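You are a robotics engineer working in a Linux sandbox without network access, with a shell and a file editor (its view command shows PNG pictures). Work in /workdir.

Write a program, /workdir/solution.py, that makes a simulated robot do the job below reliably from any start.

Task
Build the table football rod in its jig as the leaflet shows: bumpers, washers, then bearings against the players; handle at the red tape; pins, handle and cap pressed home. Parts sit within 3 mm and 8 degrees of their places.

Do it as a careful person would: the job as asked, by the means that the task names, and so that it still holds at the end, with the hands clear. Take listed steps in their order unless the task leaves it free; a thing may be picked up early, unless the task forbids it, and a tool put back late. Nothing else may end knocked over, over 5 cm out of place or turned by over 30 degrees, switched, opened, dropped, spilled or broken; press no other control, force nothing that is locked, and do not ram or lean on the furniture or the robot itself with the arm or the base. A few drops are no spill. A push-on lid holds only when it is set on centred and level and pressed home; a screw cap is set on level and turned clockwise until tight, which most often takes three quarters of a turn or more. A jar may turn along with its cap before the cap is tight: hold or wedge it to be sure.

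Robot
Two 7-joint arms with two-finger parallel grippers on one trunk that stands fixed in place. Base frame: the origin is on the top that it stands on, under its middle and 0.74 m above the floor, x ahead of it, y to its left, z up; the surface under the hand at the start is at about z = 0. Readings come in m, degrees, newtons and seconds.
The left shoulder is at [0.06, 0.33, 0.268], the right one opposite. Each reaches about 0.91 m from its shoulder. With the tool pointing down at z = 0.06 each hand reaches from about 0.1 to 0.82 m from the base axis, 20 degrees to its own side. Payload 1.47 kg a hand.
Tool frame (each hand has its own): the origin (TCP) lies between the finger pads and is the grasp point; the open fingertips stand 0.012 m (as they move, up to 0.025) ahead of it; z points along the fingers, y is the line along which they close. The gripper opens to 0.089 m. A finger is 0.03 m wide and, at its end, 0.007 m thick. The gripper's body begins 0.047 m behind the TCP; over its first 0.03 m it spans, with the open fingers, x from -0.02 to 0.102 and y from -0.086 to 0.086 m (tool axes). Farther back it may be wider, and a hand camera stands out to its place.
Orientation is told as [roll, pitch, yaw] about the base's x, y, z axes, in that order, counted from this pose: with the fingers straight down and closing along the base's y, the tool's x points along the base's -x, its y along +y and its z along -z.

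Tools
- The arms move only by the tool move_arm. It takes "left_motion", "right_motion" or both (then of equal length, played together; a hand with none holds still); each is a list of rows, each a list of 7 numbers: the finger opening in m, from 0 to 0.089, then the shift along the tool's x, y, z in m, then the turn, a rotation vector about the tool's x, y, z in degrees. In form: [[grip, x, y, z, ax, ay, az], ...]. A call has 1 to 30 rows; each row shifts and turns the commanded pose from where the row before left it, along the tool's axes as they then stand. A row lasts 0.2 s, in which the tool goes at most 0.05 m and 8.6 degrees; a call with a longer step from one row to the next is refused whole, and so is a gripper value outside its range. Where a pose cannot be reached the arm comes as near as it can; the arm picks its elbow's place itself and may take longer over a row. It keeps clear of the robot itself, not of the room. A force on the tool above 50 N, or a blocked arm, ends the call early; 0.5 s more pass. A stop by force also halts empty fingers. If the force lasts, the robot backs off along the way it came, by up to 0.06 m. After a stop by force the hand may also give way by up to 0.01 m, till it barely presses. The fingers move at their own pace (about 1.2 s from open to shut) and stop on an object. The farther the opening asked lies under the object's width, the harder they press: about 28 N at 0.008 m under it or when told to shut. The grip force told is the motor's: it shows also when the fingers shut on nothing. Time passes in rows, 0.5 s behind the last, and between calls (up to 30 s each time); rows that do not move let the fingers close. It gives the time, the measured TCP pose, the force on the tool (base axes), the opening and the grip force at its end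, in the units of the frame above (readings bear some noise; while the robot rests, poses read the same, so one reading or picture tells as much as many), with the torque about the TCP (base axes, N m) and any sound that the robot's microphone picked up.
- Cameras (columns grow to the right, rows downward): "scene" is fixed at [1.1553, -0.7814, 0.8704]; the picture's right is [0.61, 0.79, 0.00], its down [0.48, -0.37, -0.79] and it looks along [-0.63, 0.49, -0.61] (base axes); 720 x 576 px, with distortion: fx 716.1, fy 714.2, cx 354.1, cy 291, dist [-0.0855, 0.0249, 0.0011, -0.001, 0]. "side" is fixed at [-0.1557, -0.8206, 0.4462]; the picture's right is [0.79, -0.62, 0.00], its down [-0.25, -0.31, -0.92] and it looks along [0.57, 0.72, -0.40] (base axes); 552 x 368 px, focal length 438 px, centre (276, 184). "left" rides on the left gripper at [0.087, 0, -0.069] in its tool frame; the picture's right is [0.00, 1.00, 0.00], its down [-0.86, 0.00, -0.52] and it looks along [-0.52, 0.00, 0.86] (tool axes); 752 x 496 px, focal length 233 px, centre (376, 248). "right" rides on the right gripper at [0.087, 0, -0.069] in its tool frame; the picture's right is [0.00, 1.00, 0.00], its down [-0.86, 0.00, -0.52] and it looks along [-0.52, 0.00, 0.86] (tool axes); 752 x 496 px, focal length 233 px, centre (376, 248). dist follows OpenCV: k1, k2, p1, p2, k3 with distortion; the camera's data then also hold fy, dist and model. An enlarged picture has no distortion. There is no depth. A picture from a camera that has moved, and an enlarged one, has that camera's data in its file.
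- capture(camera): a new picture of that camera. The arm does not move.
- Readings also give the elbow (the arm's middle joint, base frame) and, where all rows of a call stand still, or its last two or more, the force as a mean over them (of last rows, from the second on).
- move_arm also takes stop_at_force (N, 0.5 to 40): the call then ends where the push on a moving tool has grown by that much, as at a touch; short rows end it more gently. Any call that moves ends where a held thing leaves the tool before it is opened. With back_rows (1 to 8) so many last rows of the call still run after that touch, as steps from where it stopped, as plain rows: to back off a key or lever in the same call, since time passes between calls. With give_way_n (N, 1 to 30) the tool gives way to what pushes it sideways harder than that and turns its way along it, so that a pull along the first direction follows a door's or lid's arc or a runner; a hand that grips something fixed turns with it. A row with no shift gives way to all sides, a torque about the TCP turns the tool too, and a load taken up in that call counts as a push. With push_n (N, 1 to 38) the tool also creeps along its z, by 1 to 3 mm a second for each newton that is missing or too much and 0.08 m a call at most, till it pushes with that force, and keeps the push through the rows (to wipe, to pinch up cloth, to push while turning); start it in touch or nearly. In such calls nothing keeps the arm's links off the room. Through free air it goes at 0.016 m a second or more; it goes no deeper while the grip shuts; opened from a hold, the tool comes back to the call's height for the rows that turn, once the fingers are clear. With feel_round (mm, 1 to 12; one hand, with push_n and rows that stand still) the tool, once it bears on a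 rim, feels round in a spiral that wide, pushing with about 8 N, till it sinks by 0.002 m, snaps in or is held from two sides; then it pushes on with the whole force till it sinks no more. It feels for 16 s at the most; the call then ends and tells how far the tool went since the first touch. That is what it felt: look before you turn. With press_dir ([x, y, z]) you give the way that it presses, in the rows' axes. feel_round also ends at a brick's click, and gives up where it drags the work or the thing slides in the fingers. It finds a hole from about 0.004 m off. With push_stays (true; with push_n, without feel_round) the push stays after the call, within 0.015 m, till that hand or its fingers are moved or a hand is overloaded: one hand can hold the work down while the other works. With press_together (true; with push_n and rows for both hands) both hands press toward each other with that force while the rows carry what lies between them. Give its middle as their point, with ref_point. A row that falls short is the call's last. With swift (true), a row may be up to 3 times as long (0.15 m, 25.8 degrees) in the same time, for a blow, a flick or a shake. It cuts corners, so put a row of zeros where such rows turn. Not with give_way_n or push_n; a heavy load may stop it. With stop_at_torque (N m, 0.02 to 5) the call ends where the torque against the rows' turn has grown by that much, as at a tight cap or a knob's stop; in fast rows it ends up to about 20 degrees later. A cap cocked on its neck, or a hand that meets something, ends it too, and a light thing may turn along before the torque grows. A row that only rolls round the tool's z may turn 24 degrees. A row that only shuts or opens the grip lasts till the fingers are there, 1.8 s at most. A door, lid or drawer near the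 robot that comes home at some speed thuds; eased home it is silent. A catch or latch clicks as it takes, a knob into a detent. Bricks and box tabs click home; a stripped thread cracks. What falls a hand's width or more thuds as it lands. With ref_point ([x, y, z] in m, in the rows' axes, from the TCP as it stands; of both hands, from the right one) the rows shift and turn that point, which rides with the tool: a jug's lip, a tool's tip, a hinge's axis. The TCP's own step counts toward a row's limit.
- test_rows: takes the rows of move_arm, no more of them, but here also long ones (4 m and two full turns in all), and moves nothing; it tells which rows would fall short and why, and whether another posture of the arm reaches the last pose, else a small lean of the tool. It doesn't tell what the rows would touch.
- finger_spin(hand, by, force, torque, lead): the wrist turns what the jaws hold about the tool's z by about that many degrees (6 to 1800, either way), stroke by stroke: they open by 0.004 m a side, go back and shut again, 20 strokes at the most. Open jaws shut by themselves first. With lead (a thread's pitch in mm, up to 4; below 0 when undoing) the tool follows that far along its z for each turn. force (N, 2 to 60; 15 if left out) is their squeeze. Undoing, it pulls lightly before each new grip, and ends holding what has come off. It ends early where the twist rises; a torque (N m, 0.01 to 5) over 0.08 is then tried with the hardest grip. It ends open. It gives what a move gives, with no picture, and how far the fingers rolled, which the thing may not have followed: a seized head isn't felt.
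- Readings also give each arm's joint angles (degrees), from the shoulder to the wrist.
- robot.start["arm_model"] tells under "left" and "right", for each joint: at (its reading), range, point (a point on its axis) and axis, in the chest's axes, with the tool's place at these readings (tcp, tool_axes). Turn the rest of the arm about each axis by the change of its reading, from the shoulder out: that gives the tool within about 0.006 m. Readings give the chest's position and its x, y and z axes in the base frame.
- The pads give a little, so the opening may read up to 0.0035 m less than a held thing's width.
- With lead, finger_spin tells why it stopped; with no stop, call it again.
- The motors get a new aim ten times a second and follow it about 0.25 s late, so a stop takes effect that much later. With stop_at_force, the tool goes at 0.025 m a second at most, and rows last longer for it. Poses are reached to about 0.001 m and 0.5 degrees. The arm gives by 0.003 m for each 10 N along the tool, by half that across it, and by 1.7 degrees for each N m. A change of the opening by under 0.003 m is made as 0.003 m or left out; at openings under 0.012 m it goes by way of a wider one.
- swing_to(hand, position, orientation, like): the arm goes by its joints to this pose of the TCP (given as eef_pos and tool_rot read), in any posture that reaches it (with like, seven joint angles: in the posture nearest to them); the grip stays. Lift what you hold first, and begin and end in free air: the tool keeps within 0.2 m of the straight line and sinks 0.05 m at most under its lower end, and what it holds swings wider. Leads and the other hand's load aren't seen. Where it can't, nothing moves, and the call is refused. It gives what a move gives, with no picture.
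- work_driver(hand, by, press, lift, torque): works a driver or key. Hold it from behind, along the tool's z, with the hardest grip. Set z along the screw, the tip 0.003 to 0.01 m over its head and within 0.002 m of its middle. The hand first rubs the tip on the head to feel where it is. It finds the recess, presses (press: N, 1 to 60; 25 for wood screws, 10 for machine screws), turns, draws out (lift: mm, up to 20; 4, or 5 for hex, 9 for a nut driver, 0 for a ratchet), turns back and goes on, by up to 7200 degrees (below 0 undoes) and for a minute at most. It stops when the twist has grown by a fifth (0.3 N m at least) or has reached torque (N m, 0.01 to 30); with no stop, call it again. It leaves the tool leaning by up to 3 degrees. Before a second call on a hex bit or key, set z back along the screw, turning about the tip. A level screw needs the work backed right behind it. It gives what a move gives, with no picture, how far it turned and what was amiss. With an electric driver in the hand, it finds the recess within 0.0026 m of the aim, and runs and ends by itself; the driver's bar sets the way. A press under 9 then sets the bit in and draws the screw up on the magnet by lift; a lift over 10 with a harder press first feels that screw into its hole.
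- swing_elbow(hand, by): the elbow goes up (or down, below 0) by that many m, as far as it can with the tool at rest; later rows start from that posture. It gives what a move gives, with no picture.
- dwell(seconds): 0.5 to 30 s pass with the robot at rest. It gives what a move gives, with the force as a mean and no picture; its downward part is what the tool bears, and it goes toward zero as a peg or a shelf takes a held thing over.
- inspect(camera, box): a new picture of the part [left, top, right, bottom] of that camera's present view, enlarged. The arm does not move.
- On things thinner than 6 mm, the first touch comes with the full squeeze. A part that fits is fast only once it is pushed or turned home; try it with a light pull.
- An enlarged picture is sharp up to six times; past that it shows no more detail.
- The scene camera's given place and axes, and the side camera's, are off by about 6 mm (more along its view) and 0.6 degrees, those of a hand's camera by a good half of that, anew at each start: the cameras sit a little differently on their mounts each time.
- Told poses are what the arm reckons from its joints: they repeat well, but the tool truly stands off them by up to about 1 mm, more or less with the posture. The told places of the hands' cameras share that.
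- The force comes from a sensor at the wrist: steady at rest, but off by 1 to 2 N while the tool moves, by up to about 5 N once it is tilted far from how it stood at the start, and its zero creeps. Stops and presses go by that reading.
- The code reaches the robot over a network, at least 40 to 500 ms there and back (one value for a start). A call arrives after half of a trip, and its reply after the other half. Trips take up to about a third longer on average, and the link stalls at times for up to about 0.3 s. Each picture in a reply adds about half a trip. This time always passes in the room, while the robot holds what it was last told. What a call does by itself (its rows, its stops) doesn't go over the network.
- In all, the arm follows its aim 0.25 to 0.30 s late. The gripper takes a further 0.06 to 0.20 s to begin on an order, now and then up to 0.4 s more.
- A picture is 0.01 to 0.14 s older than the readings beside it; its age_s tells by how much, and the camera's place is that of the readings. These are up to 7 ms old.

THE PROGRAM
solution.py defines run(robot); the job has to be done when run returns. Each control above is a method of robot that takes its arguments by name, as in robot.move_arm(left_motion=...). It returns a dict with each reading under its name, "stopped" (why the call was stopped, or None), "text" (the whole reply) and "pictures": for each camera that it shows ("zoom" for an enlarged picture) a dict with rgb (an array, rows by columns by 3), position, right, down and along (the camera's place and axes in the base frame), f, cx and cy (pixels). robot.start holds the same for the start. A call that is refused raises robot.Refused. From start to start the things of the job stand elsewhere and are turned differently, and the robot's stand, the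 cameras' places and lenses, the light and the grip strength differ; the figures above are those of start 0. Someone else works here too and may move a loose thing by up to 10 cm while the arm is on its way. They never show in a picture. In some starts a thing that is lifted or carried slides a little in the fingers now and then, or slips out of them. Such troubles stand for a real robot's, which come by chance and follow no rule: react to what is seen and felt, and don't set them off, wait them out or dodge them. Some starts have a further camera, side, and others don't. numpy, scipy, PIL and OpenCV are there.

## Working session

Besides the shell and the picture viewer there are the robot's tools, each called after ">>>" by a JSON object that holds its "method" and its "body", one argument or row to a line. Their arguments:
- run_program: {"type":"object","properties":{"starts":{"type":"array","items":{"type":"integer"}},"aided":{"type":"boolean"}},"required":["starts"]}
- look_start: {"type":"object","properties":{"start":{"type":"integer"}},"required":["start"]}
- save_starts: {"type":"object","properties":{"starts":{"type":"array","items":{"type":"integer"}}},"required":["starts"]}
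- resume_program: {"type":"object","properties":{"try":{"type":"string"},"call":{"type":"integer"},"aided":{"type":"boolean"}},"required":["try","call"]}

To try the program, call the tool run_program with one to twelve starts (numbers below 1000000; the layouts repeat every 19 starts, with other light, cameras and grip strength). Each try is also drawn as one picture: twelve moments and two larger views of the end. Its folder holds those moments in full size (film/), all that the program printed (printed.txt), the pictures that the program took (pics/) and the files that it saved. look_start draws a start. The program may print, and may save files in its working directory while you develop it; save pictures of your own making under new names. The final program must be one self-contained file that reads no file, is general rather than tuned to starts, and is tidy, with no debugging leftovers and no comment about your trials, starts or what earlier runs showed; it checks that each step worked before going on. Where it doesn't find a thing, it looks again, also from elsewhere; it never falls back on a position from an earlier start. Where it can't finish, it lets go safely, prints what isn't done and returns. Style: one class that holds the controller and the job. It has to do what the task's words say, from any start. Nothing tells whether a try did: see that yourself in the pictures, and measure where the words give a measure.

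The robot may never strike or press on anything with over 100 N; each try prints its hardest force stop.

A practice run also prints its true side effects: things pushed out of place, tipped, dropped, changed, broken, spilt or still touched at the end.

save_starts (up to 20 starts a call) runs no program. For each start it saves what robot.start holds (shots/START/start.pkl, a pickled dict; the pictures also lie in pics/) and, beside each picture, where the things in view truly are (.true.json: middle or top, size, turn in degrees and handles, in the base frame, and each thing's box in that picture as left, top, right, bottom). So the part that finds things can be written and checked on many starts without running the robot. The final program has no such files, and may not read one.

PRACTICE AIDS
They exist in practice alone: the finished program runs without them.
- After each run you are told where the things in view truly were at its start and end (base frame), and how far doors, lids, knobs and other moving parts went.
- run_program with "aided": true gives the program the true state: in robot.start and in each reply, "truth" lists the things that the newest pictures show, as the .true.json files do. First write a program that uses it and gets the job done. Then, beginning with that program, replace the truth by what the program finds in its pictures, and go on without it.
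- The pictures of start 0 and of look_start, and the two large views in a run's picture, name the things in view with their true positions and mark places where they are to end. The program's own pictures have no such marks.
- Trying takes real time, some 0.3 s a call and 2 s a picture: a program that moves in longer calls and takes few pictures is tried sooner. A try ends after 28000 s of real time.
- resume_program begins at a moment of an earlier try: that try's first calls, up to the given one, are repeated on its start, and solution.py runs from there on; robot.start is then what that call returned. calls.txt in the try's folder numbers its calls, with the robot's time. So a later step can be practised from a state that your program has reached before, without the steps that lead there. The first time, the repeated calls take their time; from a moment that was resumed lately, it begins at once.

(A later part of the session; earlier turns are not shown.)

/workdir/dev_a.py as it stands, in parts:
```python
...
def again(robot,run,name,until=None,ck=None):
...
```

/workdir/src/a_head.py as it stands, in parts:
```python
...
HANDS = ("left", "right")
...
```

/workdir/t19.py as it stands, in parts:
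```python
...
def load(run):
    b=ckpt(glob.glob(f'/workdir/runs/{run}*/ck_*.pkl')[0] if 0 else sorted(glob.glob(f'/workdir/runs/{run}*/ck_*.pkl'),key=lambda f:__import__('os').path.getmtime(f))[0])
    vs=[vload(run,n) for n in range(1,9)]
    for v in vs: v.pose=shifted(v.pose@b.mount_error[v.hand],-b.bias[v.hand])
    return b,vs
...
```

```bash
cd /workdir && cat src/f_job.py; cat dev.py dev_a.py dev_r.py
```

```text
    # ------------------------------------------------------------------ players, rod and chests

    def station(self, index, height):
        """The pose over one of the jig's three pockets."""
        return self.all_of("jig")[0].pose @ frame([0.0, STATIONS[index] * MM, height])

    def fitted_at(self, kind, index):
        return min((thing for thing in self.all_of(kind) if thing.fitted),
                   key=lambda thing: np.linalg.norm(spot(thing.pose) - spot(self.station(index, ROD_HEIGHT))))

    def sits(self, hand, thing, goal):
        """Whether a thing that the hand has just let go of is seen to sit at its goal."""
        thing.pose = goal
        if not self.confirm(hand, thing, (2, 2, 0.5, 1.5, 1.5, 2), 0.0045):
            return False
        thing.fitted = not apart(thing.pose, goal, 0.0028, 6.0)
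        return thing.fitted

    def fit_player(self, index):
        goal = self.station(index, PLAYER_FLOOR)
        hand, player, _ = self.fetch(self.loose("player"), goal[None])
        self.carry(hand, shifted(goal, Z * HOVER))
        for aside, ahead in PECKS[:5]:
            self.bring(hand, goal @ frame(np.array([-ahead, aside, 9.0]) * MM))
            if 0.0025 < self.feel_down(hand, goal) < 0.007:
                self.play({hand: self.still(hand, 2)}, push_n=6.0, feel_round=3.0, press_dir=(-self.aim[hand][2, :3]).tolist())
            if spot(self.held_pose(hand))[2] < PLAYER_FLOOR + 0.0018:
                self.release(hand, 0.052)
                return self.sits(hand, player, goal)
            self.shift(hand, Z * 0.006)
            if self.look_in_hand(hand) is None:
                break
        self.shift(hand, Z * HOVER)
        self.put_aside(hand)
        return False

    def groove_line(self, rod):
        """The rod's pose in the players' grooves, with its holes up and over theirs."""
        points = np.array([spot(self.fitted_at("player", index).pose) for index in range(3)])
        along = (points[2] - points[0]) * np.sign((points[2] - points[0]) @ axis(rod.pose, 0))
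        return frame([*points.mean(0)[:2], ROD_HEIGHT], turn(Z, heading(along)))

    def make_room(self):
        """Moves loose parts aside that the players or the rod would shut in."""
        movers = [(player, self.station(index, PLAYER_FLOOR)) for index, player in enumerate(self.loose("player"))]
        movers += [(self.all_of("rod")[0], self.station(1, ROD_HEIGHT) @ frame(axes=turn(Z, 90.0)))]
        for thing in self.all_of("chest") + self.all_of("pin"):
            if abs(placed(inverse(self.station(1, 0.0)), spot(thing.pose))[0]) < 0.16:
                ways, marks = self.grasps(thing), []
                for state in (movers, [(mover, mover.pose) for mover, _ in movers]):
                    for mover, pose in state:
                        mover.pose = pose
                    marks.append(self.marks(thing, ways, [thing.pose], 0.005).max(initial=0.0))
                later, now = marks
                if later < min(0.4, 0.8 * now) or max(later, now) < TIGHT:
                    self.fetch([thing], *self.goals(thing.kind, 1), aside=True)
        return True

    def clear_ends(self):
        """Pushes the dish a little aside if its ball stands where the parts have to pass onto the rod."""
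        line = inverse(self.groove_line(self.all_of("rod")[0]))

        def intrusion(point):
            along, aside, _ = placed(line, point)
            return min(0.05 - abs(aside), ROD_END + (0.064 if along > 0 else 0.135) - abs(along))

        for dish in self.all_of("dish"):
            if intrusion(spot(dish.pose)) > -0.008:
                for view in self.overlook(spot(dish.pose), 0.19, 0.13):
                    self.measure(view, dish, (4, 4, 0, 0, 0, 8), (0.0, -12.0, 12.0))
            if intrusion(spot(dish.pose)) > 0.0:
                pushes = [turn(Z, yaw) @ axis(dish.pose, 0) * way for yaw in range(0, 360, 90)
                          for way in np.arange(0.008, 0.037, 0.004)]
                pushes.sort(key=lambda push: 5 * max(intrusion(spot(dish.pose) + push), -0.002) + np.linalg.norm(push))
                for push in pushes:
                    if intrusion(spot(dish.pose) + push) < intrusion(spot(dish.pose)) and self.can_slide(dish, push):
                        plan = self.plan_shove(dish, push)
                        if plan.mark > 0:
                            self.shove(dish, plan)
                            break
        return True

    def rod_grasps(self, rod, goal):
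        """A grasp for each hand that suits the rod's place and its goal."""
        options = {}
        for hand in HANDS:
            end, ways = SIDE[hand] * np.sign(axis(rod.pose, 0)[1]), []
            for along, side, roll in product(np.arange(0.06, 0.39, 0.015), (0.0, 180.0), (0.0, -20.0, 20.0)):
                axes = attitude(side, 0.0, roll)
                pose = frame(X * end * along - axes[:, 2] * (tip_reach(0.015) - 0.007), axes)
                room = along - 0.06 * (axes[0, 0] * end < 0)
                ways.append(SimpleNamespace(pose=pose, width=0.015, room=room, demerit=abs(roll) / 150 + abs(room - 0.24)))
            marks = self.marks(rod, ways, [rod.pose, goal], 0.014)[HANDS.index(hand)].min(0)
            options[hand] = list(zip(marks, ways))
        pairs = [(min(left[0], right[0]) + 0.1 * (left[0] + right[0]), left[1].pose, right[1].pose)
                 for left in options["left"] for right in options["right"] if left[1].room + right[1].room > 0.2]
        mark, *grasps = max(pairs, key=lambda pair: pair[0])
        if mark <= 0:
            raise Trouble("the rod is out of reach")
        return dict(zip(HANDS, grasps))

    def measure_rod(self, rod, points):
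        """Corrects the rod's place along its axis and its roll by its tape and holes."""
        views = []
        for point in points:
            for view in self.overlook(point, 0.17, 0.13, (90.0, 270.0), (15.0, 0.0, 30.0)):
                views.append(view)
                for player in self.all_of("player"):
                    if np.linalg.norm(spot(player.pose) - point) < 0.03:
                        self.measure(view, player, (1.5, 1.5, 0.2, 0.5, 0.5, 1.5), reach=0.003)
        if rod.fitted:
            line = self.groove_line(rod)
            rod.pose = shifted(line, axis(line, 0) * ((spot(rod.pose) - spot(line)) @ axis(line, 0)))
        results = []
        for roll, slide in product((0.0, -20.0, 20.0), (0.0, -0.004, 0.004)):
            pose = rod.pose @ frame(X * slide, turn(X, roll))
            scenery = self.pieces([rod]) + [(pose, part) for part in DRAWINGS["rod"] if part.solid]
            spread = (3, 0.2, 0.2, 10, 0, 0.05) if rod.fitted else (3, 0.7, 0.2, 10, 0, 0.1)
            results.append(fit(views, "markings", pose, spread, scenery, level_axes(pose)))
        pose, mark = max(results, key=lambda result: result[1])
        if mark > FAIR:
            rod.pose = pose
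        return mark > FAIR

    def lay_rod(self):
        rod = self.all_of("rod")[0]
        if not rod.fitted and not self.measure_rod(rod, placed(rod.pose, [X * -0.355, X * -0.17, X * 0.17])):
            self.find_again(rod)
            return False
        goal = self.groove_line(rod)
        grasps = self.rod_grasps(rod, goal)
        for hand in HANDS:
            self.park(hand)
        self.grip_both(0.029)
        for hand in HANDS:
            self.travel(hand, shifted(rod.pose @ grasps[hand], Z * HOVER))
        for hand in HANDS:
            self.settle(hand, shifted(rod.pose @ grasps[hand], Z * 0.02))
            self.shift(hand, -Z * 0.02, step=0.005, stop_at_force=6.0)
            self.settle(hand, rod.pose @ grasps[hand])
        self.grip_both(0.007)
        self.held = {hand: (rod, grasps[hand]) for hand in HANDS}
        height = ROD_HEIGHT + (0.008 if rod.fitted else 0.034)
        self.shift_both(Z * (height - spot(rod.pose)[2]), step=0.01)
        self.move_all({hand: shifted(goal, Z * (height - ROD_HEIGHT)) @ grasps[hand] for hand in HANDS}, step=0.015)
        self.shift_both(Z * (ROD_HEIGHT + 0.008 - height), step=0.01, rest=2)
        for _ in range(3):
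            self.shift_both(np.mean([spot(goal) - spot(self.held_pose(hand)) for hand in HANDS], 0) * [0.6, 0.6, 0.0])
        self.shift_both(-Z * 0.010, step=0.001, rest=1, stop_at_force=3.0)
        self.held = {hand: None for hand in HANDS}
        self.grip_both(0.029)
        self.shift_both(Z * HOVER)
        rod.pose, rod.fitted = goal, True
        if not self.measure_rod(rod, [spot(self.station(index, ROD_HEIGHT)) for index in (2, 1, 0)]):
            return False
        goal = self.groove_line(rod)
        return not apart(rod.pose, goal, 0.0008, 5.0)

    def hole(self, index):
        """The place of the rod's hole at a station, on its axis."""
        rod = self.all_of("rod")[0]
        if not rod.fitted:
            return spot(self.station(index, ROD_HEIGHT))
        holes = placed(rod.pose, np.outer(STATIONS, X) * MM)
        return holes[np.linalg.norm(holes - spot(self.station(index, ROD_HEIGHT)), axis=1).argmin()]

    def goals(self, kind, index):
        """The poses in which a chest or a pin is held at a station, and the things that it may touch there."""
        if kind == "chest":
            goal = frame([*self.hole(index)[:2], ROD_HEIGHT], self.station(index, 0.0)[:3, :3])
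            return goal[None], self.all_of("rod") + self.all_of("player")
        upright = turn(Z, np.arange(0.0, 360.0, 15.0)) @ turn(Y, 90.0)
        return frame([*self.hole(index)[:2], CHEST_TOP + 0.028], upright), ()

    def fit_chest(self, index):
        """The chest comes down on the player's neck, clear of the shorts, and from there slides in between."""
        hand, chest, goal = self.fetch(self.loose("chest"), *self.goals("chest", index))
        self.carry(hand, shifted(goal, Z * HOVER))
        for toward_head in (0.0015, 0.003, 0.0008):
            self.bring(hand, goal @ frame([toward_head, 0.0, 0.014]))
            above = self.feel_down(hand, goal)
            for toward_feet in (0.0002, 0.001, 0.002):
                if 0.0025 < above < 0.0078:
                    off = spot(goal @ frame(-X * toward_feet)) - spot(self.held_pose(hand))
                    self.shift(hand, off * [1, 1, 0] + Z * 0.0005, rest=1)
                    above = self.feel_down(hand, goal, 4.0)
            if above <= 0.0025:
                self.ease_off(hand)
                self.release(hand, 0.04)
                return self.sits(hand, chest, goal)
            self.shift(hand, Z * 0.006)
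        self.shift(hand, Z * HOVER)
        self.put_aside(hand)
        return False

    # ------------------------------------------------------------------ pins

    def set_pin(self, index):
        """Takes a pin and starts it in the holes of a chest and the rod. Returns it, or None if it did not go in."""
        chest = self.fitted_at("chest", index)
        hand, pin, goal = self.fetch(self.loose("pin"), *self.goals("pin", index))
        self.carry(hand, self.held_pose(hand))
        height = CHEST_TOP + DRAWINGS["pin"][1].high[0]
        ahead = unit(axis(goal @ self.held[hand][1], 2) * [1, 1, 0])
        along = axis(self.all_of("rod")[0].pose, 0)

        def depth():
            return height - spot(self.held_pose(hand))[2]

        for forward, sideways in PECKS[:5]:
            over = frame([*spot(chest.pose)[:2], height + 0.04], goal[:3, :3])
            view = self.carry(hand, over, spot(chest.pose) + Z * 0.014)
            self.measure(view, chest, (1.5, 3, 0.3, 0.5, 0.5, 1.0), reach=0.012)
            touching = frame([*placed(chest.pose, Z * 0.014)[:2], height], goal[:3, :3])
            self.bring(hand, shifted(touching, Z * 0.006 + (ahead * forward + np.cross(Z, ahead) * sideways) * MM))
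            self.feel_down(hand, shifted(touching, -Z * 0.012))
            for slide in (0.0, 0.0012, -0.0012, 0.0024, -0.0024):
                if 0.004 < depth() < 0.008:
                    self.shift(hand, Z * 0.002)
                    self.shift(hand, along * (slide + (self.hole(index) - spot(self.held_pose(hand))) @ along), step=0.003)
                    self.feel_down(hand, shifted(touching, -Z * 0.012))
            if depth() >= 0.008:
                self.shift(hand, -Z * (0.018 - depth()), step=0.001, stop_at_force=10.0)
                self.release(hand, 0.024)
                pin.pose = frame(spot(pin.pose), goal[:3, :3])
                return pin
            self.shift(hand, Z * (depth() + 0.02), step=0.005)
        self.put_aside(hand)
        return None

    def press_pin(self, pin, force):
        """Presses on a pin's head with the shut fingers. Returns the hand, and how proud the pin stays."""
        home = frame([*spot(pin.pose)[:2], CHEST_TOP + 0.004], pin.pose[:3, :3])
        tools = frame(spot(home) + Z * (0.004 + tip_reach(0.0)), np.array([attitude(yaw) for yaw in range(0, 360, 45)]))
        hand, tool, _ = self.handiest([tools, shifted(tools, Z * HOVER)], 0.0, [pin])
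        self.park(OTHER[hand])
        self.set_grip(hand, 0.0)
        self.travel(hand, shifted(tool, Z * HOVER))
        self.settle(hand, shifted(tool, Z * (spot(pin.pose)[2] - spot(home)[2] + 0.012)))
        self.move(hand, shifted(tool, Z * 0.003), step=0.002, rest=2, stop_at_force=4.0)
        proud = self.press({hand: tool}, {hand: -Z}, force)[hand]
        pin.pose = shifted(home, Z * proud)
        self.shift(hand, Z * (HOVER - 0.01))
        return hand, proud

    def fit_pin(self, index):
        """Starts a pin, unless one stands in this chest already, and presses it home."""
        standing = [pin for pin in self.all_of("pin") if np.linalg.norm(spot(pin.pose) - self.hole(index)) < 0.045
                    and axis(pin.pose, 0)[2] < -0.9]
        pin = standing[0] if standing else self.set_pin(index)
        if pin is None:
            return False
        snaps = self.snaps
        hand, proud = self.press_pin(pin, PRESS)
        self.set_grip(hand, 0.04)
        if proud < -0.003:
            self.find_again(pin)
            return False
        pin.fitted = self.confirm(hand, pin, (2, 2, 0.3, 0, 0, 0), 0.006) and (self.snaps > snaps or proud < 0.0015)
        return pin.fitted

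    # ------------------------------------------------------------------ parts that go over the rod's ends

    def on_rod(self, end, distance):
        """The pose on the rod's axis at a distance toward an end, with x inward and z up."""
        rod = self.all_of("rod")[0].pose
        return frame(placed(rod, X * end * distance), turn(Z, heading(-end * axis(rod, 0))))

    def along_rod(self, end, pose):
        return end * placed(inverse(self.all_of("rod")[0].pose), spot(pose))[0]

    def thread(self, kind, end):
        """Takes a part and sets it onto an end of the rod. Returns the part, or None if it did not go on."""
        rod, half = self.all_of("rod")[0], half_length(kind)
        rolls = frame(axes=turn(X, np.append(np.arange(0.0, 360.0, 30.0), [-15.0, 15.0])))
        before = rod.pose
< truncated lines 278-281 >
...   goal = rod.pose @ inverse(before) @ goal
        inward = axis(self.on_rod(end, 0.0), 0)
        self.bring(hand, shifted(goal, Z * 0.025 - inward * 0.004))

        def depth():
            return ROD_END + half - self.along_rod(end, self.held_pose(hand))

        for up, aside in PECKS:
            self.bring(hand, shifted(goal, (np.cross(Z, inward) * aside + Z * up) * MM))
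            self.shift(hand, inward * 0.016, step=0.001, stop_at_force=6.0)
            if depth() > 0.007:
                break
            self.shift(hand, -inward * (depth() + 0.004), step=0.004)
        entered = depth() > 0.007
        if not entered or self.look_in_hand(hand) is None:
            self.shift(hand, -inward * (depth() + 0.008), step=0.004)
            self.shift(hand, Z * HOVER)
            self.put_aside(hand)
            if not entered and kind in ("cap", "handle"):
                thing.pose = thing.pose @ END_FOR_END
            return None
        self.shift(hand, inward * (THREAD[kind] - depth()), step=0.003, stop_at_force=6.0)
        self.release(hand, self.width(hand) + 0.012)
        thing.pose, thing.fitted = self.on_rod(end, self.along_rod(end, thing.pose)), True
        return thing if self.confirm(hand, thing, ON_ROD) else None

    def measure_end(self, view, rod):
        """Corrects the rod's pose, within the play of the pockets, by the bright band on one of its ends."""
        pose, mark = fit([view], "gleam", rod.pose, (0, 0.5, 0, 0, 0, 0.25), self.in_the_way(rod), level_axes(rod.pose), 0.004)
        if mark > FAIR:
            rod.pose = pose

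    def push_home(self, things, ends, force):
        """Pushes the parts at the rod's two ends onto their seats with the fingers' edges, both at once so that
        the rod stays put. Returns how far short of their seats they stay together."""
        opening, depth = (0.0, 0.014) if force == PRESS else (0.021, 0.009)
        forks = np.array([frame(axes=turn(X, roll)) @ frame(Z * (tip_reach(opening) - depth), attitude(yaw))
                          for roll in (0.0, -10.0, 10.0, -18.0, 18.0) for yaw in (0.0, 180.0)])
        starts, goals, ways = {}, {}, {}
        for hand, thing in things.items():
            reach = half_length(thing.kind) + FINGER_EDGE
            first, last = self.along_rod(ends[hand], thing.pose) + reach + 0.008, SEATS[thing.kind] + reach
            stages = [self.on_rod(ends[hand], distance) @ forks for distance in np.linspace(first, last + 0.008, 5)]
            starts[hand] = self.handiest(stages, opening, [thing] + self.all_of("rod"), [hand])[1]
            ways[hand] = axis(self.on_rod(ends[hand], 0.0), 0)
            goals[hand] = shifted(starts[hand], ways[hand] * (first - last))
        self.grip_both(opening)
        for hand in sorted(HANDS, key=lambda hand: SIDE[hand] * spot(self.pose(hand))[1]):
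            back = -axis(starts[hand], 2)
            self.travel(hand, shifted(starts[hand], back * HOVER))
            self.settle(hand, shifted(starts[hand], back * 0.03))
            self.move(hand, starts[hand], step=0.005, stop_at_force=4.0)
            self.settle(hand, starts[hand])
        self.move_all({hand: shifted(goals[hand], -ways[hand] * 0.004) for hand in HANDS}, step=0.01, rest=2, stop_at_force=5.0)
        short = self.press(goals, ways, force, 2)
        self.move_all({hand: shifted(self.aim[hand], -axis(goals[hand], 2) * HOVER) for hand in HANDS})
        for hand, thing in things.items():
            thing.pose = self.on_rod(ends[hand], SEATS[thing.kind] + max(short[hand], 0.0))
        return sum(short.values())

    def threaded(self, kind, end):
        return next((thing for thing in self.all_of(kind) if thing.fitted and self.along_rod(end, thing.pose) > 0), None)

    def fit_pair(self, at_tape, opposite):
        """Sets a part onto each end of the rod, unless it is on already, and pushes both home."""
        things, ends = {}, {}
        for kind, end in ((at_tape, -1), (opposite, 1)):
            hand = HANDS[int(end * axis(self.all_of("rod")[0].pose, 0)[1] < 0)]
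            things[hand], ends[hand] = self.threaded(kind, end) or self.thread(kind, end), end
            if things[hand] is None:
                return False
        short = self.push_home(things, ends, PRESS if at_tape == "handle" else 4.0)
        self.grip_both(0.05)
        return all([self.confirm(hand, thing, ON_ROD) for hand, thing in things.items()]) and short < 0.0025

    def check_bearings(self):
        """Whether the bearings have stayed against the players. If not, they and the ends are pushed home again."""
        gap = 0.0
        for end in (-1, 1):
            bearing = self.threaded("bearing", end)
            if bearing is None or not self.confirm(self.visit(spot(bearing.pose), 0.17), bearing, ON_ROD):
                raise Trouble("a bearing has come off the rod")
            gap += self.along_rod(end, bearing.pose) - SEATS["bearing"]
        if gap > 0.003:
            self.fit_pair("bearing", "bearing")
            self.fit_pair("handle", "cap")
        return gap <= 0.003

    # ------------------------------------------------------------------ the job

    def steps(self):
        """The leaflet's steps: what each is called, its method and the method's arguments."""
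        steps = [("room for the players", self.make_room)]
        steps += [(f"player {index + 1}", self.fit_player, index) for index in range(3)]
        steps += [("room at the ends", self.clear_ends), ("room for the rod", self.make_room), ("rod", self.lay_rod)]
        steps += [(f"chest {index + 1}", self.fit_chest, index) for index in range(3)]
        steps += [(f"pin {index + 1}", self.fit_pin, index) for index in range(3)]
        steps += [(kind + "s", self.fit_pair, kind, kind) for kind in ("bumper", "washer", "bearing")]
        return steps + [("handle and cap", self.fit_pair, "handle", "cap"), ("last look", self.check_bearings)]

    def insist(self, name, step, *arguments):
        """Does a step, and does it again where its check fails, an arm is blocked or its part gets lost."""
        for _ in range(8):
            try:
                for hand in filter(self.held.get, HANDS):
                    self.put_aside(hand)
                if step(*arguments):
                    return
            except Blocked:
                if all(self.held.values()):
                    self.let_go()
            except Lost as lost:
                self.let_go()
                self.find_again(lost.args[0])
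        raise Trouble(f"{name} did not pass its check")

    def let_go(self):
        """Sets down what the hands hold and lifts them clear."""
        for hand in HANDS:
            if self.held[hand]:
                self.shift(hand, -Z * spot(self.pose(hand))[2], step=0.005, stop_at_force=3.0)
        for hand in HANDS:
            if self.held[hand] or spot(self.pose(hand))[2] < 0.12:
                self.release(hand, min(MAX_OPENING, self.width(hand) + 0.014))

    def build(self):
        steps = self.steps()
        try:
            self.take_stock()
            while steps:
                self.insist(*steps[0])
                steps.pop(0)
            if self.snaps < PUSH_FITS:
                print(f"All parts are on their seats and pressed, but {self.snaps} of {PUSH_FITS} push fits were heard to snap.")
        except (Trouble, Lost, Blocked, self.robot.Refused) as trouble:
            print(f"Stopped: {trouble}. Not done: " + ", ".join(step[0] for step in steps))
            self.let_go()
        for hand in HANDS:
            self.park(hand)

import pickle, os, sys, time, traceback
np.set_printoptions(precision=4,suppress=True,linewidth=160)
class Proxy:
    def __init__(s,robot,start):
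        s.r=robot; s.start=start; s.f=open('log.txt','a'); s.n=0; s.Refused=robot.Refused; s.truth={}; s.pics=[]
    def log(s,*a): print(*a,file=s.f,flush=True)
    def __getattr__(s,name):
        fn=getattr(s.r,name)
        def call(**k):
            s.n+=1
            try: r=fn(**k)
            except s.r.Refused as e:
                s.log(s.n,name,'REFUSED',e); raise
            if 'truth' in r: s.truth=r['truth']
            who='<'.join(f.name for f in traceback.extract_stack()[-2:-7:-1] if f.name not in('run','<module>'))
            if name=='inspect': s.log(s.n,'inspect',k['camera'],who); return r
            if 'time' not in r: return r
            hs=[h for h in HANDS if k.get('hand')==h or h+'_motion' in k] or HANDS
            opt={a:b for a,b in k.items() if a not in('left_motion','right_motion','hand','position','orientation','like')}
            s.log(s.n,'%.0fs'%r['time'],who,opt or '',*['%s p%s r%s F%s w%.1f/%.0f'%(h[0].upper(),np.round(np.array(r[h+'_eef_pos'])*1e3,1).tolist(),r[h+'_tool_rot'],r[h+'_contact_force'],r[h+'_grip_width']*1e3,r[h+'_grasp_force']) for h in hs],
                  ('q%s'%np.round(r[hs[0]+'_joint angles']).astype(int).tolist() if name=='swing_to' else ''), 'STOP '+str(r['stopped'])[:150] if r['stopped'] else '',
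                  ' | '.join(l[:260] for l in r['text'].split('\n') if not l.startswith(('left_','right_','chest','time')) and l.strip() and 'joints allow' not in l and 'stops so far' not in l and (not r['stopped'] or 'heard' in l)))
            return r
        return call
def dump(b,name):
    d={k:v for k,v in b.__dict__.items() if k!='robot' and not callable(v)}
    pickle.dump((b.robot.start,d,b.robot.n),open(name+'.pkl','wb')); b.robot.log('CHECKPOINT',name,b.robot.n)
def restore(cls,robot,path):
    start,d,n=pickle.load(open(path,'rb')); b=cls.__new__(cls); b.snaps=0; b.setbacks=[]; b.__dict__.update(d); b.robot=Proxy(robot,start); b.robot.n=n; return b
# dev: records pictures, fits and steps
_mv,_fit=make_view,fit
PEEK=();TRU=()
REC=SimpleNamespace(n=0,b=None,quiet=0)
def make_view(picture,pose,hidden,hand=None):
    v=_mv(picture,pose,hidden,hand); v.rgb=picture['rgb']; return v
def fit(views,kind,pose,spread,scenery=(),axes=np.eye(3),reach=0.003):
    p,m=_fit(views,kind,pose,spread,scenery,axes,reach)
    if not REC.quiet and kind!='screw':
        d=inverse(frame(spot(pose),axes))@p@inverse(pose)@frame(spot(pose),axes)
        REC.b.robot.log('   fit',kind,'v%s'%[v.n for v in views],'m%.2f'%m,(spot(p)*1e3).round(1).tolist(),'h%.1f'%heading(axis(p,0)),'d',(spot(d)*1e3).round(1).tolist(),Rotation.from_matrix(d[:3,:3]).as_rotvec(degrees=True).round(1).tolist())
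        for v in views: pickle.dump((v.n,kind,pose,p,m,spread,[(a,b.colour,b.corners,b.solid) for a,b in scenery] if 0 else None),open('fits.pkl','ab'))
    return p,m
class Dev(RodBuilder):
    def enlarge(s,hand,box):
        REC.b=s; v=RodBuilder.enlarge(s,hand,box); s.count=v.n=getattr(s,'count',0)+1
        pickle.dump(dict(rgb=cv2.imencode('.png',v.rgb)[1],f=v.f,centre=v.centre,pose=v.pose,hand=hand,tool=s.pose(hand),width=s.width(hand),things=[(t.name,t.kind,t.pose) for t in s.things],held={h:x and (x[0].name,x[1]) for h,x in s.held.items()}),open('v%03d.pkl'%v.n,'wb'))
        s.robot.log('   pic',v.n); return v
    def detect(s,views,kind,*a):
        REC.quiet=1; r=RodBuilder.detect(s,views,kind,*a); REC.quiet=0
        s.robot.log('  DETECT',kind,[((spot(p)*1e3).round().astype(int).tolist(),round(heading(axis(p,0))),round(m,2)) for m,p in r]); return r
    def look_in_hand(s,hand,toward=None):
        g=s.held[hand][1]; k=s.held[hand][0].kind; v=RodBuilder.look_in_hand(s,hand,toward); d=inverse(s.held[hand][1])@g
        s.robot.log('  INHAND',k,'ok' if v else 'SLID',(spot(inverse(s.held[hand][1]))-spot(inverse(g))).round(4)*1e3,round(angle_between(d,np.eye(4)),1)); return v
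    def find_again(s,thing):
        was=spot(thing.pose); RodBuilder.find_again(s,thing); s.robot.log('  FOUND',thing.name,(was*1e3).round(),'->',(spot(thing.pose)*1e3).round(),'upright'*int(upright(thing.pose)))
    def plan(s,thing,*a,**k):
        p=RodBuilder.plan(s,thing,*a,**k)
        if not hasattr(p,'way'): return p
        s.robot.log('  PLAN',thing.name,p.hand,'direct' if p.direct else 'via %s'%(spot(p.goal)*1e3).round(),'%.2f'%p.mark,'w%.0f dem%.2f'%(p.way.width*1e3,p.way.demerit)); return p
    def shove(s,thing,plan):
        s.robot.log('  SHOVE',thing.name,plan.hand,(plan.push*1e3).round(),'%.2f'%plan.mark); RodBuilder.shove(s,thing,plan)
    def peek(s,point,span=0.09,hand=None,cams=('scene','side')):
        for c in cams:
            P=s.robot.start['pictures'].get(c)
            if P is None: continue
            v=SimpleNamespace(f=P['f'],centre=np.array([P['cx'],P['cy']]),pose=told_pose(P)); m=project(v,point); h=max(P['rgb'].shape[1]/12,v.f*span/2/depth_of(v,point)); hh=np.array([h,h*.8])
            m=np.clip(m,hh,np.array(P['rgb'].shape[1::-1])-hh)
            im=s.robot.inspect(camera=c,box=[int(x) for x in (*(m-hh),*(m+hh))])['pictures']['zoom']['rgb']; cv2.imwrite('k%04d_%s.png'%(s.robot.n,c),im[...,::-1])
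        if hand: im=s.snap(hand,point,0.06).rgb; cv2.imwrite('k%04d_%s.png'%(s.robot.n,hand),im[...,::-1])
    def feel_down(s,hand,goal,force=3.0):
        kind=s.held[hand][0].kind; r=RodBuilder.feel_down(s,hand,goal,force); s.robot.log('   above %.1f'%(r*1e3))
        if kind in PEEK and spot(goal)[2]>0.04: s.peek(spot(goal)-Z*.018,hand=hand)
        return r
    def insist(s,name,step,*a):
        REC.b=s; dump(s,'ck_'+name.replace(' ','_'))
        if name==getattr(s,'until',None): raise SystemExit
        def logged(*a):
            try: r=step(*a)
            except (Lost,Blocked) as e: s.robot.log('STEP',name,type(e).__name__); print(name,type(e).__name__); raise
            s.robot.log('STEP',name,r,'snaps',s.snaps)
            if TRU: tru(s,*TRU)
            if not r: print(name,'again')
            return r
        RodBuilder.insist(s,name,logged,*a)
def fresh(robot,until=None):
    b=Dev(Proxy(robot,robot.start)); REC.b=b; b.until=until
    try: b.build()
    except SystemExit: pass
    dump(b,'end')
def again(robot,run,name,until=None,ck=None):
    b=restore(Dev,robot,glob.glob(f'/workdir/runs/{run}*/ck_{ck or name}.pkl')[0]); REC.b=b; b.until=until; b.take_stock=lambda:None
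    if run=='020':
        for k in ('cap','handle'):
            t=b.all_of(k)[0]; p=t.pose; t.pose=LIES[k]; b.update(t,p)
    steps=b.steps(); names=[s[0].replace(' ','_') for s in steps]; b.steps=lambda: steps[names.index(name):]
    try: b.build()
    except SystemExit: pass
    dump(b,'end')
import glob
def raw(robot,run,name,n=0):
    b=restore(Dev,robot,glob.glob(f'/workdir/runs/{run}*/ck_{name}.pkl')[0]); REC.b=b; b.state=robot.start; b.robot.n=n
    for h in HANDS: b.aim[h]=b.pose(h); b.held[h]=None; b.opening[h]=max(0.0,b.width(h))
    return b
def tru(b,*names):
    r=b.robot.r.capture(camera='scene'); t=r.get('truth'); t=t if isinstance(t,list) else [x for v in t.values() for x in (v if isinstance(v,list) else [v])]
    b.robot.log('TRUTH',*[(x['name'],x['centre'],x.get('yaw'),x.get('tilt')) for x in t if isinstance(x,dict) and any(n in x.get('name','') for n in names)])
def run(robot): fresh(robot)
```

```bash
cd /workdir && grep CHECKPOINT runs/061_start289/log.txt | head -12; grep CHECKPOINT runs/061_start293/log.txt | tail -4; cat build.sh c.sh; cat dev_t.py; sed -n 274,284p src/f_job.py
```

```text
CHECKPOINT ck_room_for_the_players 62
CHECKPOINT ck_player_1 174
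CHECKPOINT ck_player_2 212
CHECKPOINT ck_player_3 239
CHECKPOINT ck_room_at_the_ends 315
CHECKPOINT ck_room_for_the_rod 315
CHECKPOINT ck_rod 315
CHECKPOINT end 338
CHECKPOINT ck_chest_1 311
CHECKPOINT ck_chest_2 356
CHECKPOINT ck_chest_3 430
CHECKPOINT end 561
#!/bin/bash
# build.sh [dev files...]  -> solution.py
cd /workdir; cat src/[a-y]_*.py "$@" > solution.py; python3 -m py_compile solution.py
#!/bin/bash
# c.sh RUN FROM TO : compact log between two patterns
sed -n "/$2/,/$3/p" /workdir/runs/$1*/log.txt | grep -v 'inspect\|pic [0-9]' | sed -e 's/play<//; s/move_all<//; s/move<//; s/shift<//; s/stops so far.*//; s/stopped in row \([0-9]*\) ([a-z]* hand): the force on the tool changed.*/r\1/; s/{.stop_at_force.: \([0-9.]*\)}/<\1N>/; s/<logged//; s/<insist//g; s/, /,/g; s/-0\.0\([],]\)/0\1/g; s/\([[,]\)0\.0\([],]\)/\10\2/g; s/^\([0-9]*\) [0-9]*s /\1 /' | cut -c1-${W:-150}
def run(robot):
    b=restore(Dev,robot,glob.glob('/workdir/runs/057_start282/ck_last_look.pkl')[0]); REC.b=b; L=b.robot.log; h='left'
    cap=b.all_of('cap')[0]; b.park('right'); c=spot(b.on_rod(1,.435)); inward=axis(b.on_rod(1,0),0); side=np.cross(Z,inward)
    up=frame(c+Z*(tip_reach(.022)-.009),attitude(heading(inward)+180))
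    # side views of the hanging cap
    b.set_grip(h,0.04)
    for yaw in (0,180):
        p=b.viewpoint(h,c,0.16,yaw,55.0)
        if b.rate(h,p[None],0.04)[0]>0: b.travel(h,p); b.snap(h,c,0.05)
    b.travel(h,shifted(up,Z*.05)); b.settle(h,up); b.set_grip(h,0.0); n=b.snaps
    b.shift(h,-inward*.022,step=.002); b.settle(h,shifted(up,-inward*.022+Z*.0005)); b.shift(h,inward*.018,step=.001,stop_at_force=4.0)
    rng=np.random.default_rng(0); out=[]
    for dz in (0.5,1.0,0.0,1.4,0.75,0.25,-0.4):
        for dx in (0,.4,-.4,.8,-.8,1.3,-1.3):
            t=shifted(up,(side*dx+Z*dz)*MM); b.settle(h,shifted(t,-inward*.004),0.0003)
            b.shift(h,inward*.007,step=.0005,stop_at_force=2.5); p=spot(b.pose(h))-spot(up); f=b.force(h)
            b.shift(h,inward*.0045,step=.001,rest=1); q=spot(b.pose(h))-spot(up)
            L('GRID',dx,dz,np.round([p@inward*1e3,p@side*1e3,p[2]*1e3,q@inward*1e3],1),f,b.force(h),b.snaps-n)
            b.move(h,b.pose(h))
            if b.snaps>n: print('SNAP',dx,dz); return
    b.set_grip(h,0.04); b.shift(h,Z*.05); print('none')
        """Takes a part and sets it onto an end of the rod. Returns the part, or None if it did not go on."""
        rod, half = self.all_of("rod")[0], half_length(kind)
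        rolls = frame(axes=turn(X, np.append(np.arange(0.0, 360.0, 30.0), [-15.0, 15.0])))
        before = rod.pose
        hand, thing, goal = self.fetch(self.loose(kind), self.on_rod(end, ROD_END + half + 0.004) @ rolls, [rod])
        view = self.carry(hand, shifted(goal, Z * HOVER), placed(rod.pose, X * end * (ROD_END - 0.03)))
        self.measure_end(view, rod)
        goal = rod.pose @ inverse(before) @ goal
        inward = axis(self.on_rod(end, 0.0), 0)
        self.bring(hand, shifted(goal, Z * 0.025 - inward * 0.004))
```

```bash
cd /workdir && cat >> dev_a.py <<'EOF'
def auto(robot,*cands):
    def gap(c):
        d=pickle.load(open(glob.glob(f'/workdir/runs/{c[0]}*/ck_{c[1]}.pkl')[0],'rb'))[1]['state']
        return sum(np.linalg.norm(np.subtract(d[h+'_eef_pos'],robot.start[h+'_eef_pos'])) for h in HANDS)+abs(d['time']-robot.start['time'])/1e3
    return min(cands,key=gap)
EOF
cat > dev_t.py <<'EOF'
def run(robot):
    c=auto(robot,('061_start289','rod',None),('061_start293','chest_3',None)); again(robot,c[0],c[1],until=c[2])
EOF
./build.sh dev.py dev_a.py dev_t.py
```

```text
(no output)
```

>>> {"method": "resume_program", "body": {
  "try": "061_start289",
  "call": 315
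}}

```text
start 289: the program ran to its end; ended at 2387 s after 1125 calls; force stops 0; side effects: none; picture: runs/062_start289/film.png
truly, at the start (base frame, m): football player middle [0.363, 0.27, 0.013], turned -116.0 degrees; player chest middle [0.447, 0.073, 0.007], turned -115.0 degrees; football player middle [0.459, 0.374, 0.013], turned -70.0 degrees; player chest middle [0.253, 0.273, 0.007], turned -142.0 degrees; football player middle [0.294, 0.487, 0.013], turned -109.0 degrees; player chest middle [0.304, -0.214, 0.007], turned -50.0 degrees; player rod middle [0.188, 0.03, 0.022], turned 90.0 degrees; rod bumper middle [0.405, -0.17, 0.019], turned 90.0 degrees; rod bumper middle [0.473, -0.17, 0.019], turned 90.0 degrees; rod washer middle [0.405, -0.218, 0.021], turned 90.0 degrees; rod washer middle [0.473, -0.218, 0.021], turned 90.0 degrees; rod bearing middle [0.405, -0.266, 0.025], turned -126.0 degrees; rod bearing middle [0.473, -0.266, 0.025], turned -126.0 degrees; end cap middle [0.473, -0.339, 0.017], turned -90.0 degrees; push pin middle [0.081, -0.058, 0.004], turned 29.0 degrees; push pin middle [0.323, -0.271, 0.004], turned 115.0 degrees
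truly, at the end (base frame, m): football player middle [0.296, 0.199, 0.043], turned -90.0 degrees; player chest middle [0.31, -0.14, 0.053], turned 90.0 degrees; football player middle [0.297, -0.14, 0.043], turned -90.0 degrees; player chest middle [0.31, 0.199, 0.053], turned 90.0 degrees; football player middle [0.296, 0.03, 0.043], turned -90.0 degrees; player chest middle [0.31, 0.03, 0.053], turned 90.0 degrees; player rod middle [0.31, 0.03, 0.045], turned 0.0 degrees; rod bumper middle [0.31, 0.23, 0.045], turned 0.0 degrees; rod bumper middle [0.31, -0.171, 0.045], turned -180.0 degrees; rod washer middle [0.31, -0.185, 0.045], turned 0.0 degrees; rod washer middle [0.31, 0.244, 0.045], turned -180.0 degrees; rod bearing middle [0.31, 0.26, 0.045], turned 0.0 degrees; rod bearing middle [0.311, -0.201, 0.045], turned 180.0 degrees; end cap middle [0.309, 0.464, 0.045], turned -180.0 degrees; push pin middle [0.31, 0.03, 0.051], turned 42.0 degrees; push pin middle [0.311, -0.14, 0.052], turned 42.0 degrees
rod again
rod again
All parts are on their seats and pressed, but 4 of 5 push fits were heard to snap.
```

>>> {"method": "resume_program", "body": {
  "try": "061_start293",
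  "call": 430
}}

```text
start 293: the program ran to its end; ended at 2399 s after 1071 calls; force stops 0; side effects: none; picture: runs/063_start293/film.png
truly, at the start (base frame, m): football player middle [0.408, 0.132, 0.013], turned -149.0 degrees; player chest middle [0.245, 0.181, 0.007], turned 41.0 degrees; football player middle [0.413, 0.252, 0.013], turned -84.0 degrees; player chest middle [0.261, 0.288, 0.007], turned 12.0 degrees; football player middle [0.382, 0.397, 0.013], turned 73.0 degrees; player chest middle [0.397, -0.041, 0.007], turned -27.0 degrees; player rod middle [0.188, -0.07, 0.022], turned 90.0 degrees; rod bumper middle [0.405, -0.27, 0.019], turned 90.0 degrees; rod bumper middle [0.473, -0.27, 0.019], turned 90.0 degrees; rod washer middle [0.405, -0.318, 0.021], turned 90.0 degrees; rod washer middle [0.473, -0.318, 0.021], turned 90.0 degrees; rod bearing middle [0.405, -0.366, 0.025], turned -126.0 degrees; rod bearing middle [0.473, -0.366, 0.025], turned -126.0 degrees; end cap middle [0.473, -0.439, 0.017], turned -90.0 degrees; push pin middle [0.442, -0.098, 0.004], turned -178.0 degrees; push pin middle [0.107, -0.211, 0.004], turned 54.0 degrees
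truly, at the end (base frame, m): football player middle [0.295, 0.099, 0.043], turned -90.0 degrees; player chest middle [0.31, -0.24, 0.053], turned 90.0 degrees; football player middle [0.297, -0.24, 0.043], turned -90.0 degrees; player chest middle [0.31, -0.07, 0.053], turned 90.0 degrees; football player middle [0.296, -0.071, 0.043], turned -90.0 degrees; player chest middle [0.31, 0.099, 0.053], turned 90.0 degrees; player rod middle [0.31, -0.071, 0.045], turned 0.0 degrees; rod bumper middle [0.31, -0.272, 0.045], turned 0.0 degrees; rod bumper middle [0.309, 0.13, 0.045], turned -180.0 degrees; rod washer middle [0.311, -0.285, 0.045], turned 0.0 degrees; rod washer middle [0.309, 0.144, 0.045], turned 0.0 degrees; rod bearing middle [0.309, 0.16, 0.045], turned 0.0 degrees; rod bearing middle [0.311, -0.302, 0.045], turned 0.0 degrees; end cap middle [0.308, 0.364, 0.045], turned -180.0 degrees; push pin middle [0.31, -0.071, 0.052], turned 45.0 degrees; push pin middle [0.309, 0.099, 0.052], turned -46.0 degrees
All parts are on their seats and pressed, but 4 of 5 push fits were heard to snap.
```

```bash
cd /workdir; ls start0 start0/pics; ls runs | tr '\n' ' '
```

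```text
start0:
pics

start0/pics:
000_left.json
000_left.png
000_right.json
000_right.png
000_scene.json
000_scene.png
000_side.json
000_side.png
002_start1 003_start0 004_start0 005_start0 006_start0 007_start0 008_start0 009_start0 010_start14 010_start20 010_start37 010_start4 012_start0 013_start0 014_start0 015_start0 016_start0 017_start0 018_start0 019_start1 019_start105 019_start106 019_start111 019_start16 019_start6 020_start0 021_start0 022_start0 023_start0 024_start0 025_start0 026_start0 027_start0 028_start0 029_start0 030_start0 031_start0 032_start0 033_start0 034_start0 035_start0 036_start0 037_start0 038_start0 039_start0 040_start0 041_start0 042_start0 043_start0 044_start0 045_start0 046_start0 047_start0 048_start0 049_start0 050_start201 050_start202 050_start204 050_start213 051_start204 052_start204 052_start211 052_start213 052_start215 053_start218 053_start219 053_start230 053_start234 054_start229 054_start232 054_start233 054_start237 054_start238 054_start249 055_start229 056_start229 057_start267 057_start269 057_start271 057_start272 057_start275 057_start282 058_start275 059_start282 060_start282 061_start287 061_start289 061_start292 061_start293 061_start295 061_start296 061_start297 062_start289 063_start293 
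```

View /workdir/start0/pics/000_scene.png

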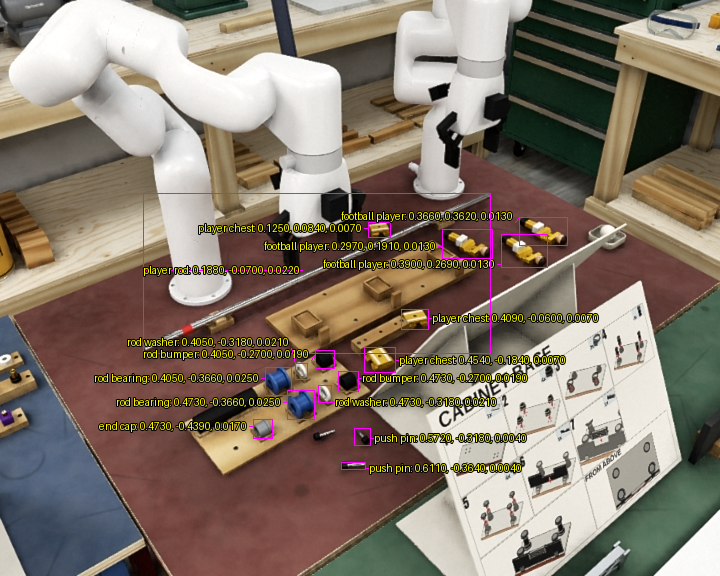

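```bash
cd /workdir && ls shots/0 shots/0/pics 2>/dev/null; python3 - <<'EOF'
import json,glob
f=glob.glob('/workdir/shots/0/pics/*scene.true.json')[0]
d=json.load(open(f))
print(type(d))
L=d if isinstance(d,list) else d
print(json.dumps(L)[:3500])
EOF
```

```text
shots/0:
pics
start.pkl

shots/0/pics:
000_left.json
000_left.png
000_left.true.json
000_right.json
000_right.png
000_right.true.json
000_scene.json
000_scene.png
000_scene.true.json
000_side.json
000_side.png
000_side.true.json
<class 'dict'>
{"time_s": 0.0, "things": [{"name": "football player", "centre": [0.297, 0.191, 0.013], "size": [0.04, 0.118, 0.026], "yaw": -80.0, "tilt": 0, "foot_top_z": [0.0, 0.026], "box": [442, 229, 492, 258]}, {"name": "player chest", "centre": [0.409, -0.06, 0.007], "size": [0.04, 0.04, 0.014], "yaw": 160.0, "tilt": 0, "foot_top_z": [0.0, 0.014], "box": [401, 309, 428, 329]}, {"name": "football player", "centre": [0.39, 0.269, 0.013], "size": [0.04, 0.118, 0.026], "yaw": -92.0, "tilt": 0, "foot_top_z": [0.0, 0.026], "box": [501, 234, 547, 267]}, {"name": "player chest", "centre": [0.125, 0.084, 0.007], "size": [0.04, 0.04, 0.014], "yaw": 155.0, "tilt": 0, "foot_top_z": [0.0, 0.014], "box": [368, 222, 390, 237]}, {"name": "football player", "centre": [0.366, 0.362, 0.013], "size": [0.04, 0.118, 0.026], "yaw": -84.0, "tilt": 0, "foot_top_z": [0.0, 0.026], "box": [519, 217, 567, 245]}, {"name": "player chest", "centre": [0.454, -0.184, 0.007], "size": [0.04, 0.04, 0.014], "yaw": 79.0, "tilt": 0, "foot_top_z": [0.0, 0.014], "box": [364, 347, 395, 372]}, {"name": "player rod", "centre": [0.188, -0.07, 0.022], "size": [0.015, 0.015, 0.88], "yaw": 90.0, "tilt": 90, "foot_top_z": [0.014, 0.029], "box": [143, 193, 490, 353]}, {"name": "rod bumper", "centre": [0.405, -0.27, 0.019], "size":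 [0.026, 0.026, 0.022], "yaw": 90.0, "tilt": 90, "foot_top_z": [0.006, 0.032], "box": [315, 350, 334, 368]}, {"name": "rod bumper", "centre": [0.473, -0.27, 0.019], "size": [0.026, 0.026, 0.022], "yaw": 90.0, "tilt": 90, "foot_top_z": [0.006, 0.032], "box": [338, 371, 358, 391]}, {"name": "rod washer", "centre": [0.405, -0.318, 0.021], "size": [0.029, 0.029, 0.005], "yaw": 90.0, "tilt": 90, "foot_top_z": [0.006, 0.035], "box": [295, 363, 307, 379]}, {"name": "rod washer", "centre": [0.473, -0.318, 0.021], "size": [0.029, 0.029, 0.005], "yaw": 90.0, "tilt": 90, "foot_top_z": [0.006, 0.035], "box": [318, 385, 331, 402]}, {"name": "rod bearing", "centre": [0.405, -0.366, 0.025], "size": [0.039, 0.039, 0.028], "yaw": -126.0, "tilt": 90, "foot_top_z": [0.006, 0.045], "box": [265, 367, 291, 395]}, {"name": "rod bearing", "centre": [0.473, -0.366, 0.025], "size": [0.039, 0.039, 0.028], "yaw": -126.0, "tilt": 90, "foot_top_z": [0.006, 0.045], "box": [287, 390, 314, 419]}, {"name": "end cap", "centre": [0.473, -0.439, 0.017], "size": [0.022, 0.022, 0.022], "yaw": -90.0, "tilt": 90, "foot_top_z": [0.006, 0.028], "box": [253, 419, 272, 438]}, {"name": "push pin", "centre": [0.572, -0.318, 0.004], "size": [0.012, 0.012, 0.037], "yaw": 173.0, "tilt": 82, "foot_top_z": [-0.004, 0.013], "box": [354, 428, 370, 445]}, {"name": "push pin", "centre": [0.611, -0.364, 0.004], "size": [0.012, 0.012, 0.037], "yaw": 61.0, "tilt": 82, "foot_top_z": [-0.004, 0.013], "box": [341, 462, 365, 469]}]}
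```

```bash
cd /workdir && ls pics | head -50; ls runs/003_start0 runs/003_start0/pics runs/004_start0/pics runs/005_start0/pics 2>/dev/null | head -70
```

```text
m.png
m0.png
m1.png
m2.png
runs/003_start0:
a.pkl
a.png
b.pkl
b.png
c.pkl
c.png
calls.txt
d.pkl
d.png
e.pkl
e.png
film
film.png
pics
printed.txt
solution.py

runs/003_start0/pics:
000_left.json
000_left.png
000_right.json
000_right.png
000_scene.json
000_scene.png
000_side.json
000_side.png
004_right.json
004_right.png
005_zoom.json
005_zoom.png
008_right.json
008_right.png
009_zoom.json
009_zoom.png
010_zoom.json
010_zoom.png

runs/004_start0/pics:
000_left.json
000_left.png
000_right.json
000_right.png
000_scene.json
000_scene.png
000_side.json
000_side.png
003_right.json
003_right.png
006_right.json
006_right.png
008_zoom.json
008_zoom.png
009_zoom.json
009_zoom.png
010_zoom.json
010_zoom.png
011_zoom.json
011_zoom.png
012_zoom.json
012_zoom.png
013_zoom.json
013_zoom.png
014_zoom.json
014_zoom.png
015_zoom.json
015_zoom.png
017_zoom.json
017_zoom.png
018_zoom.json
```

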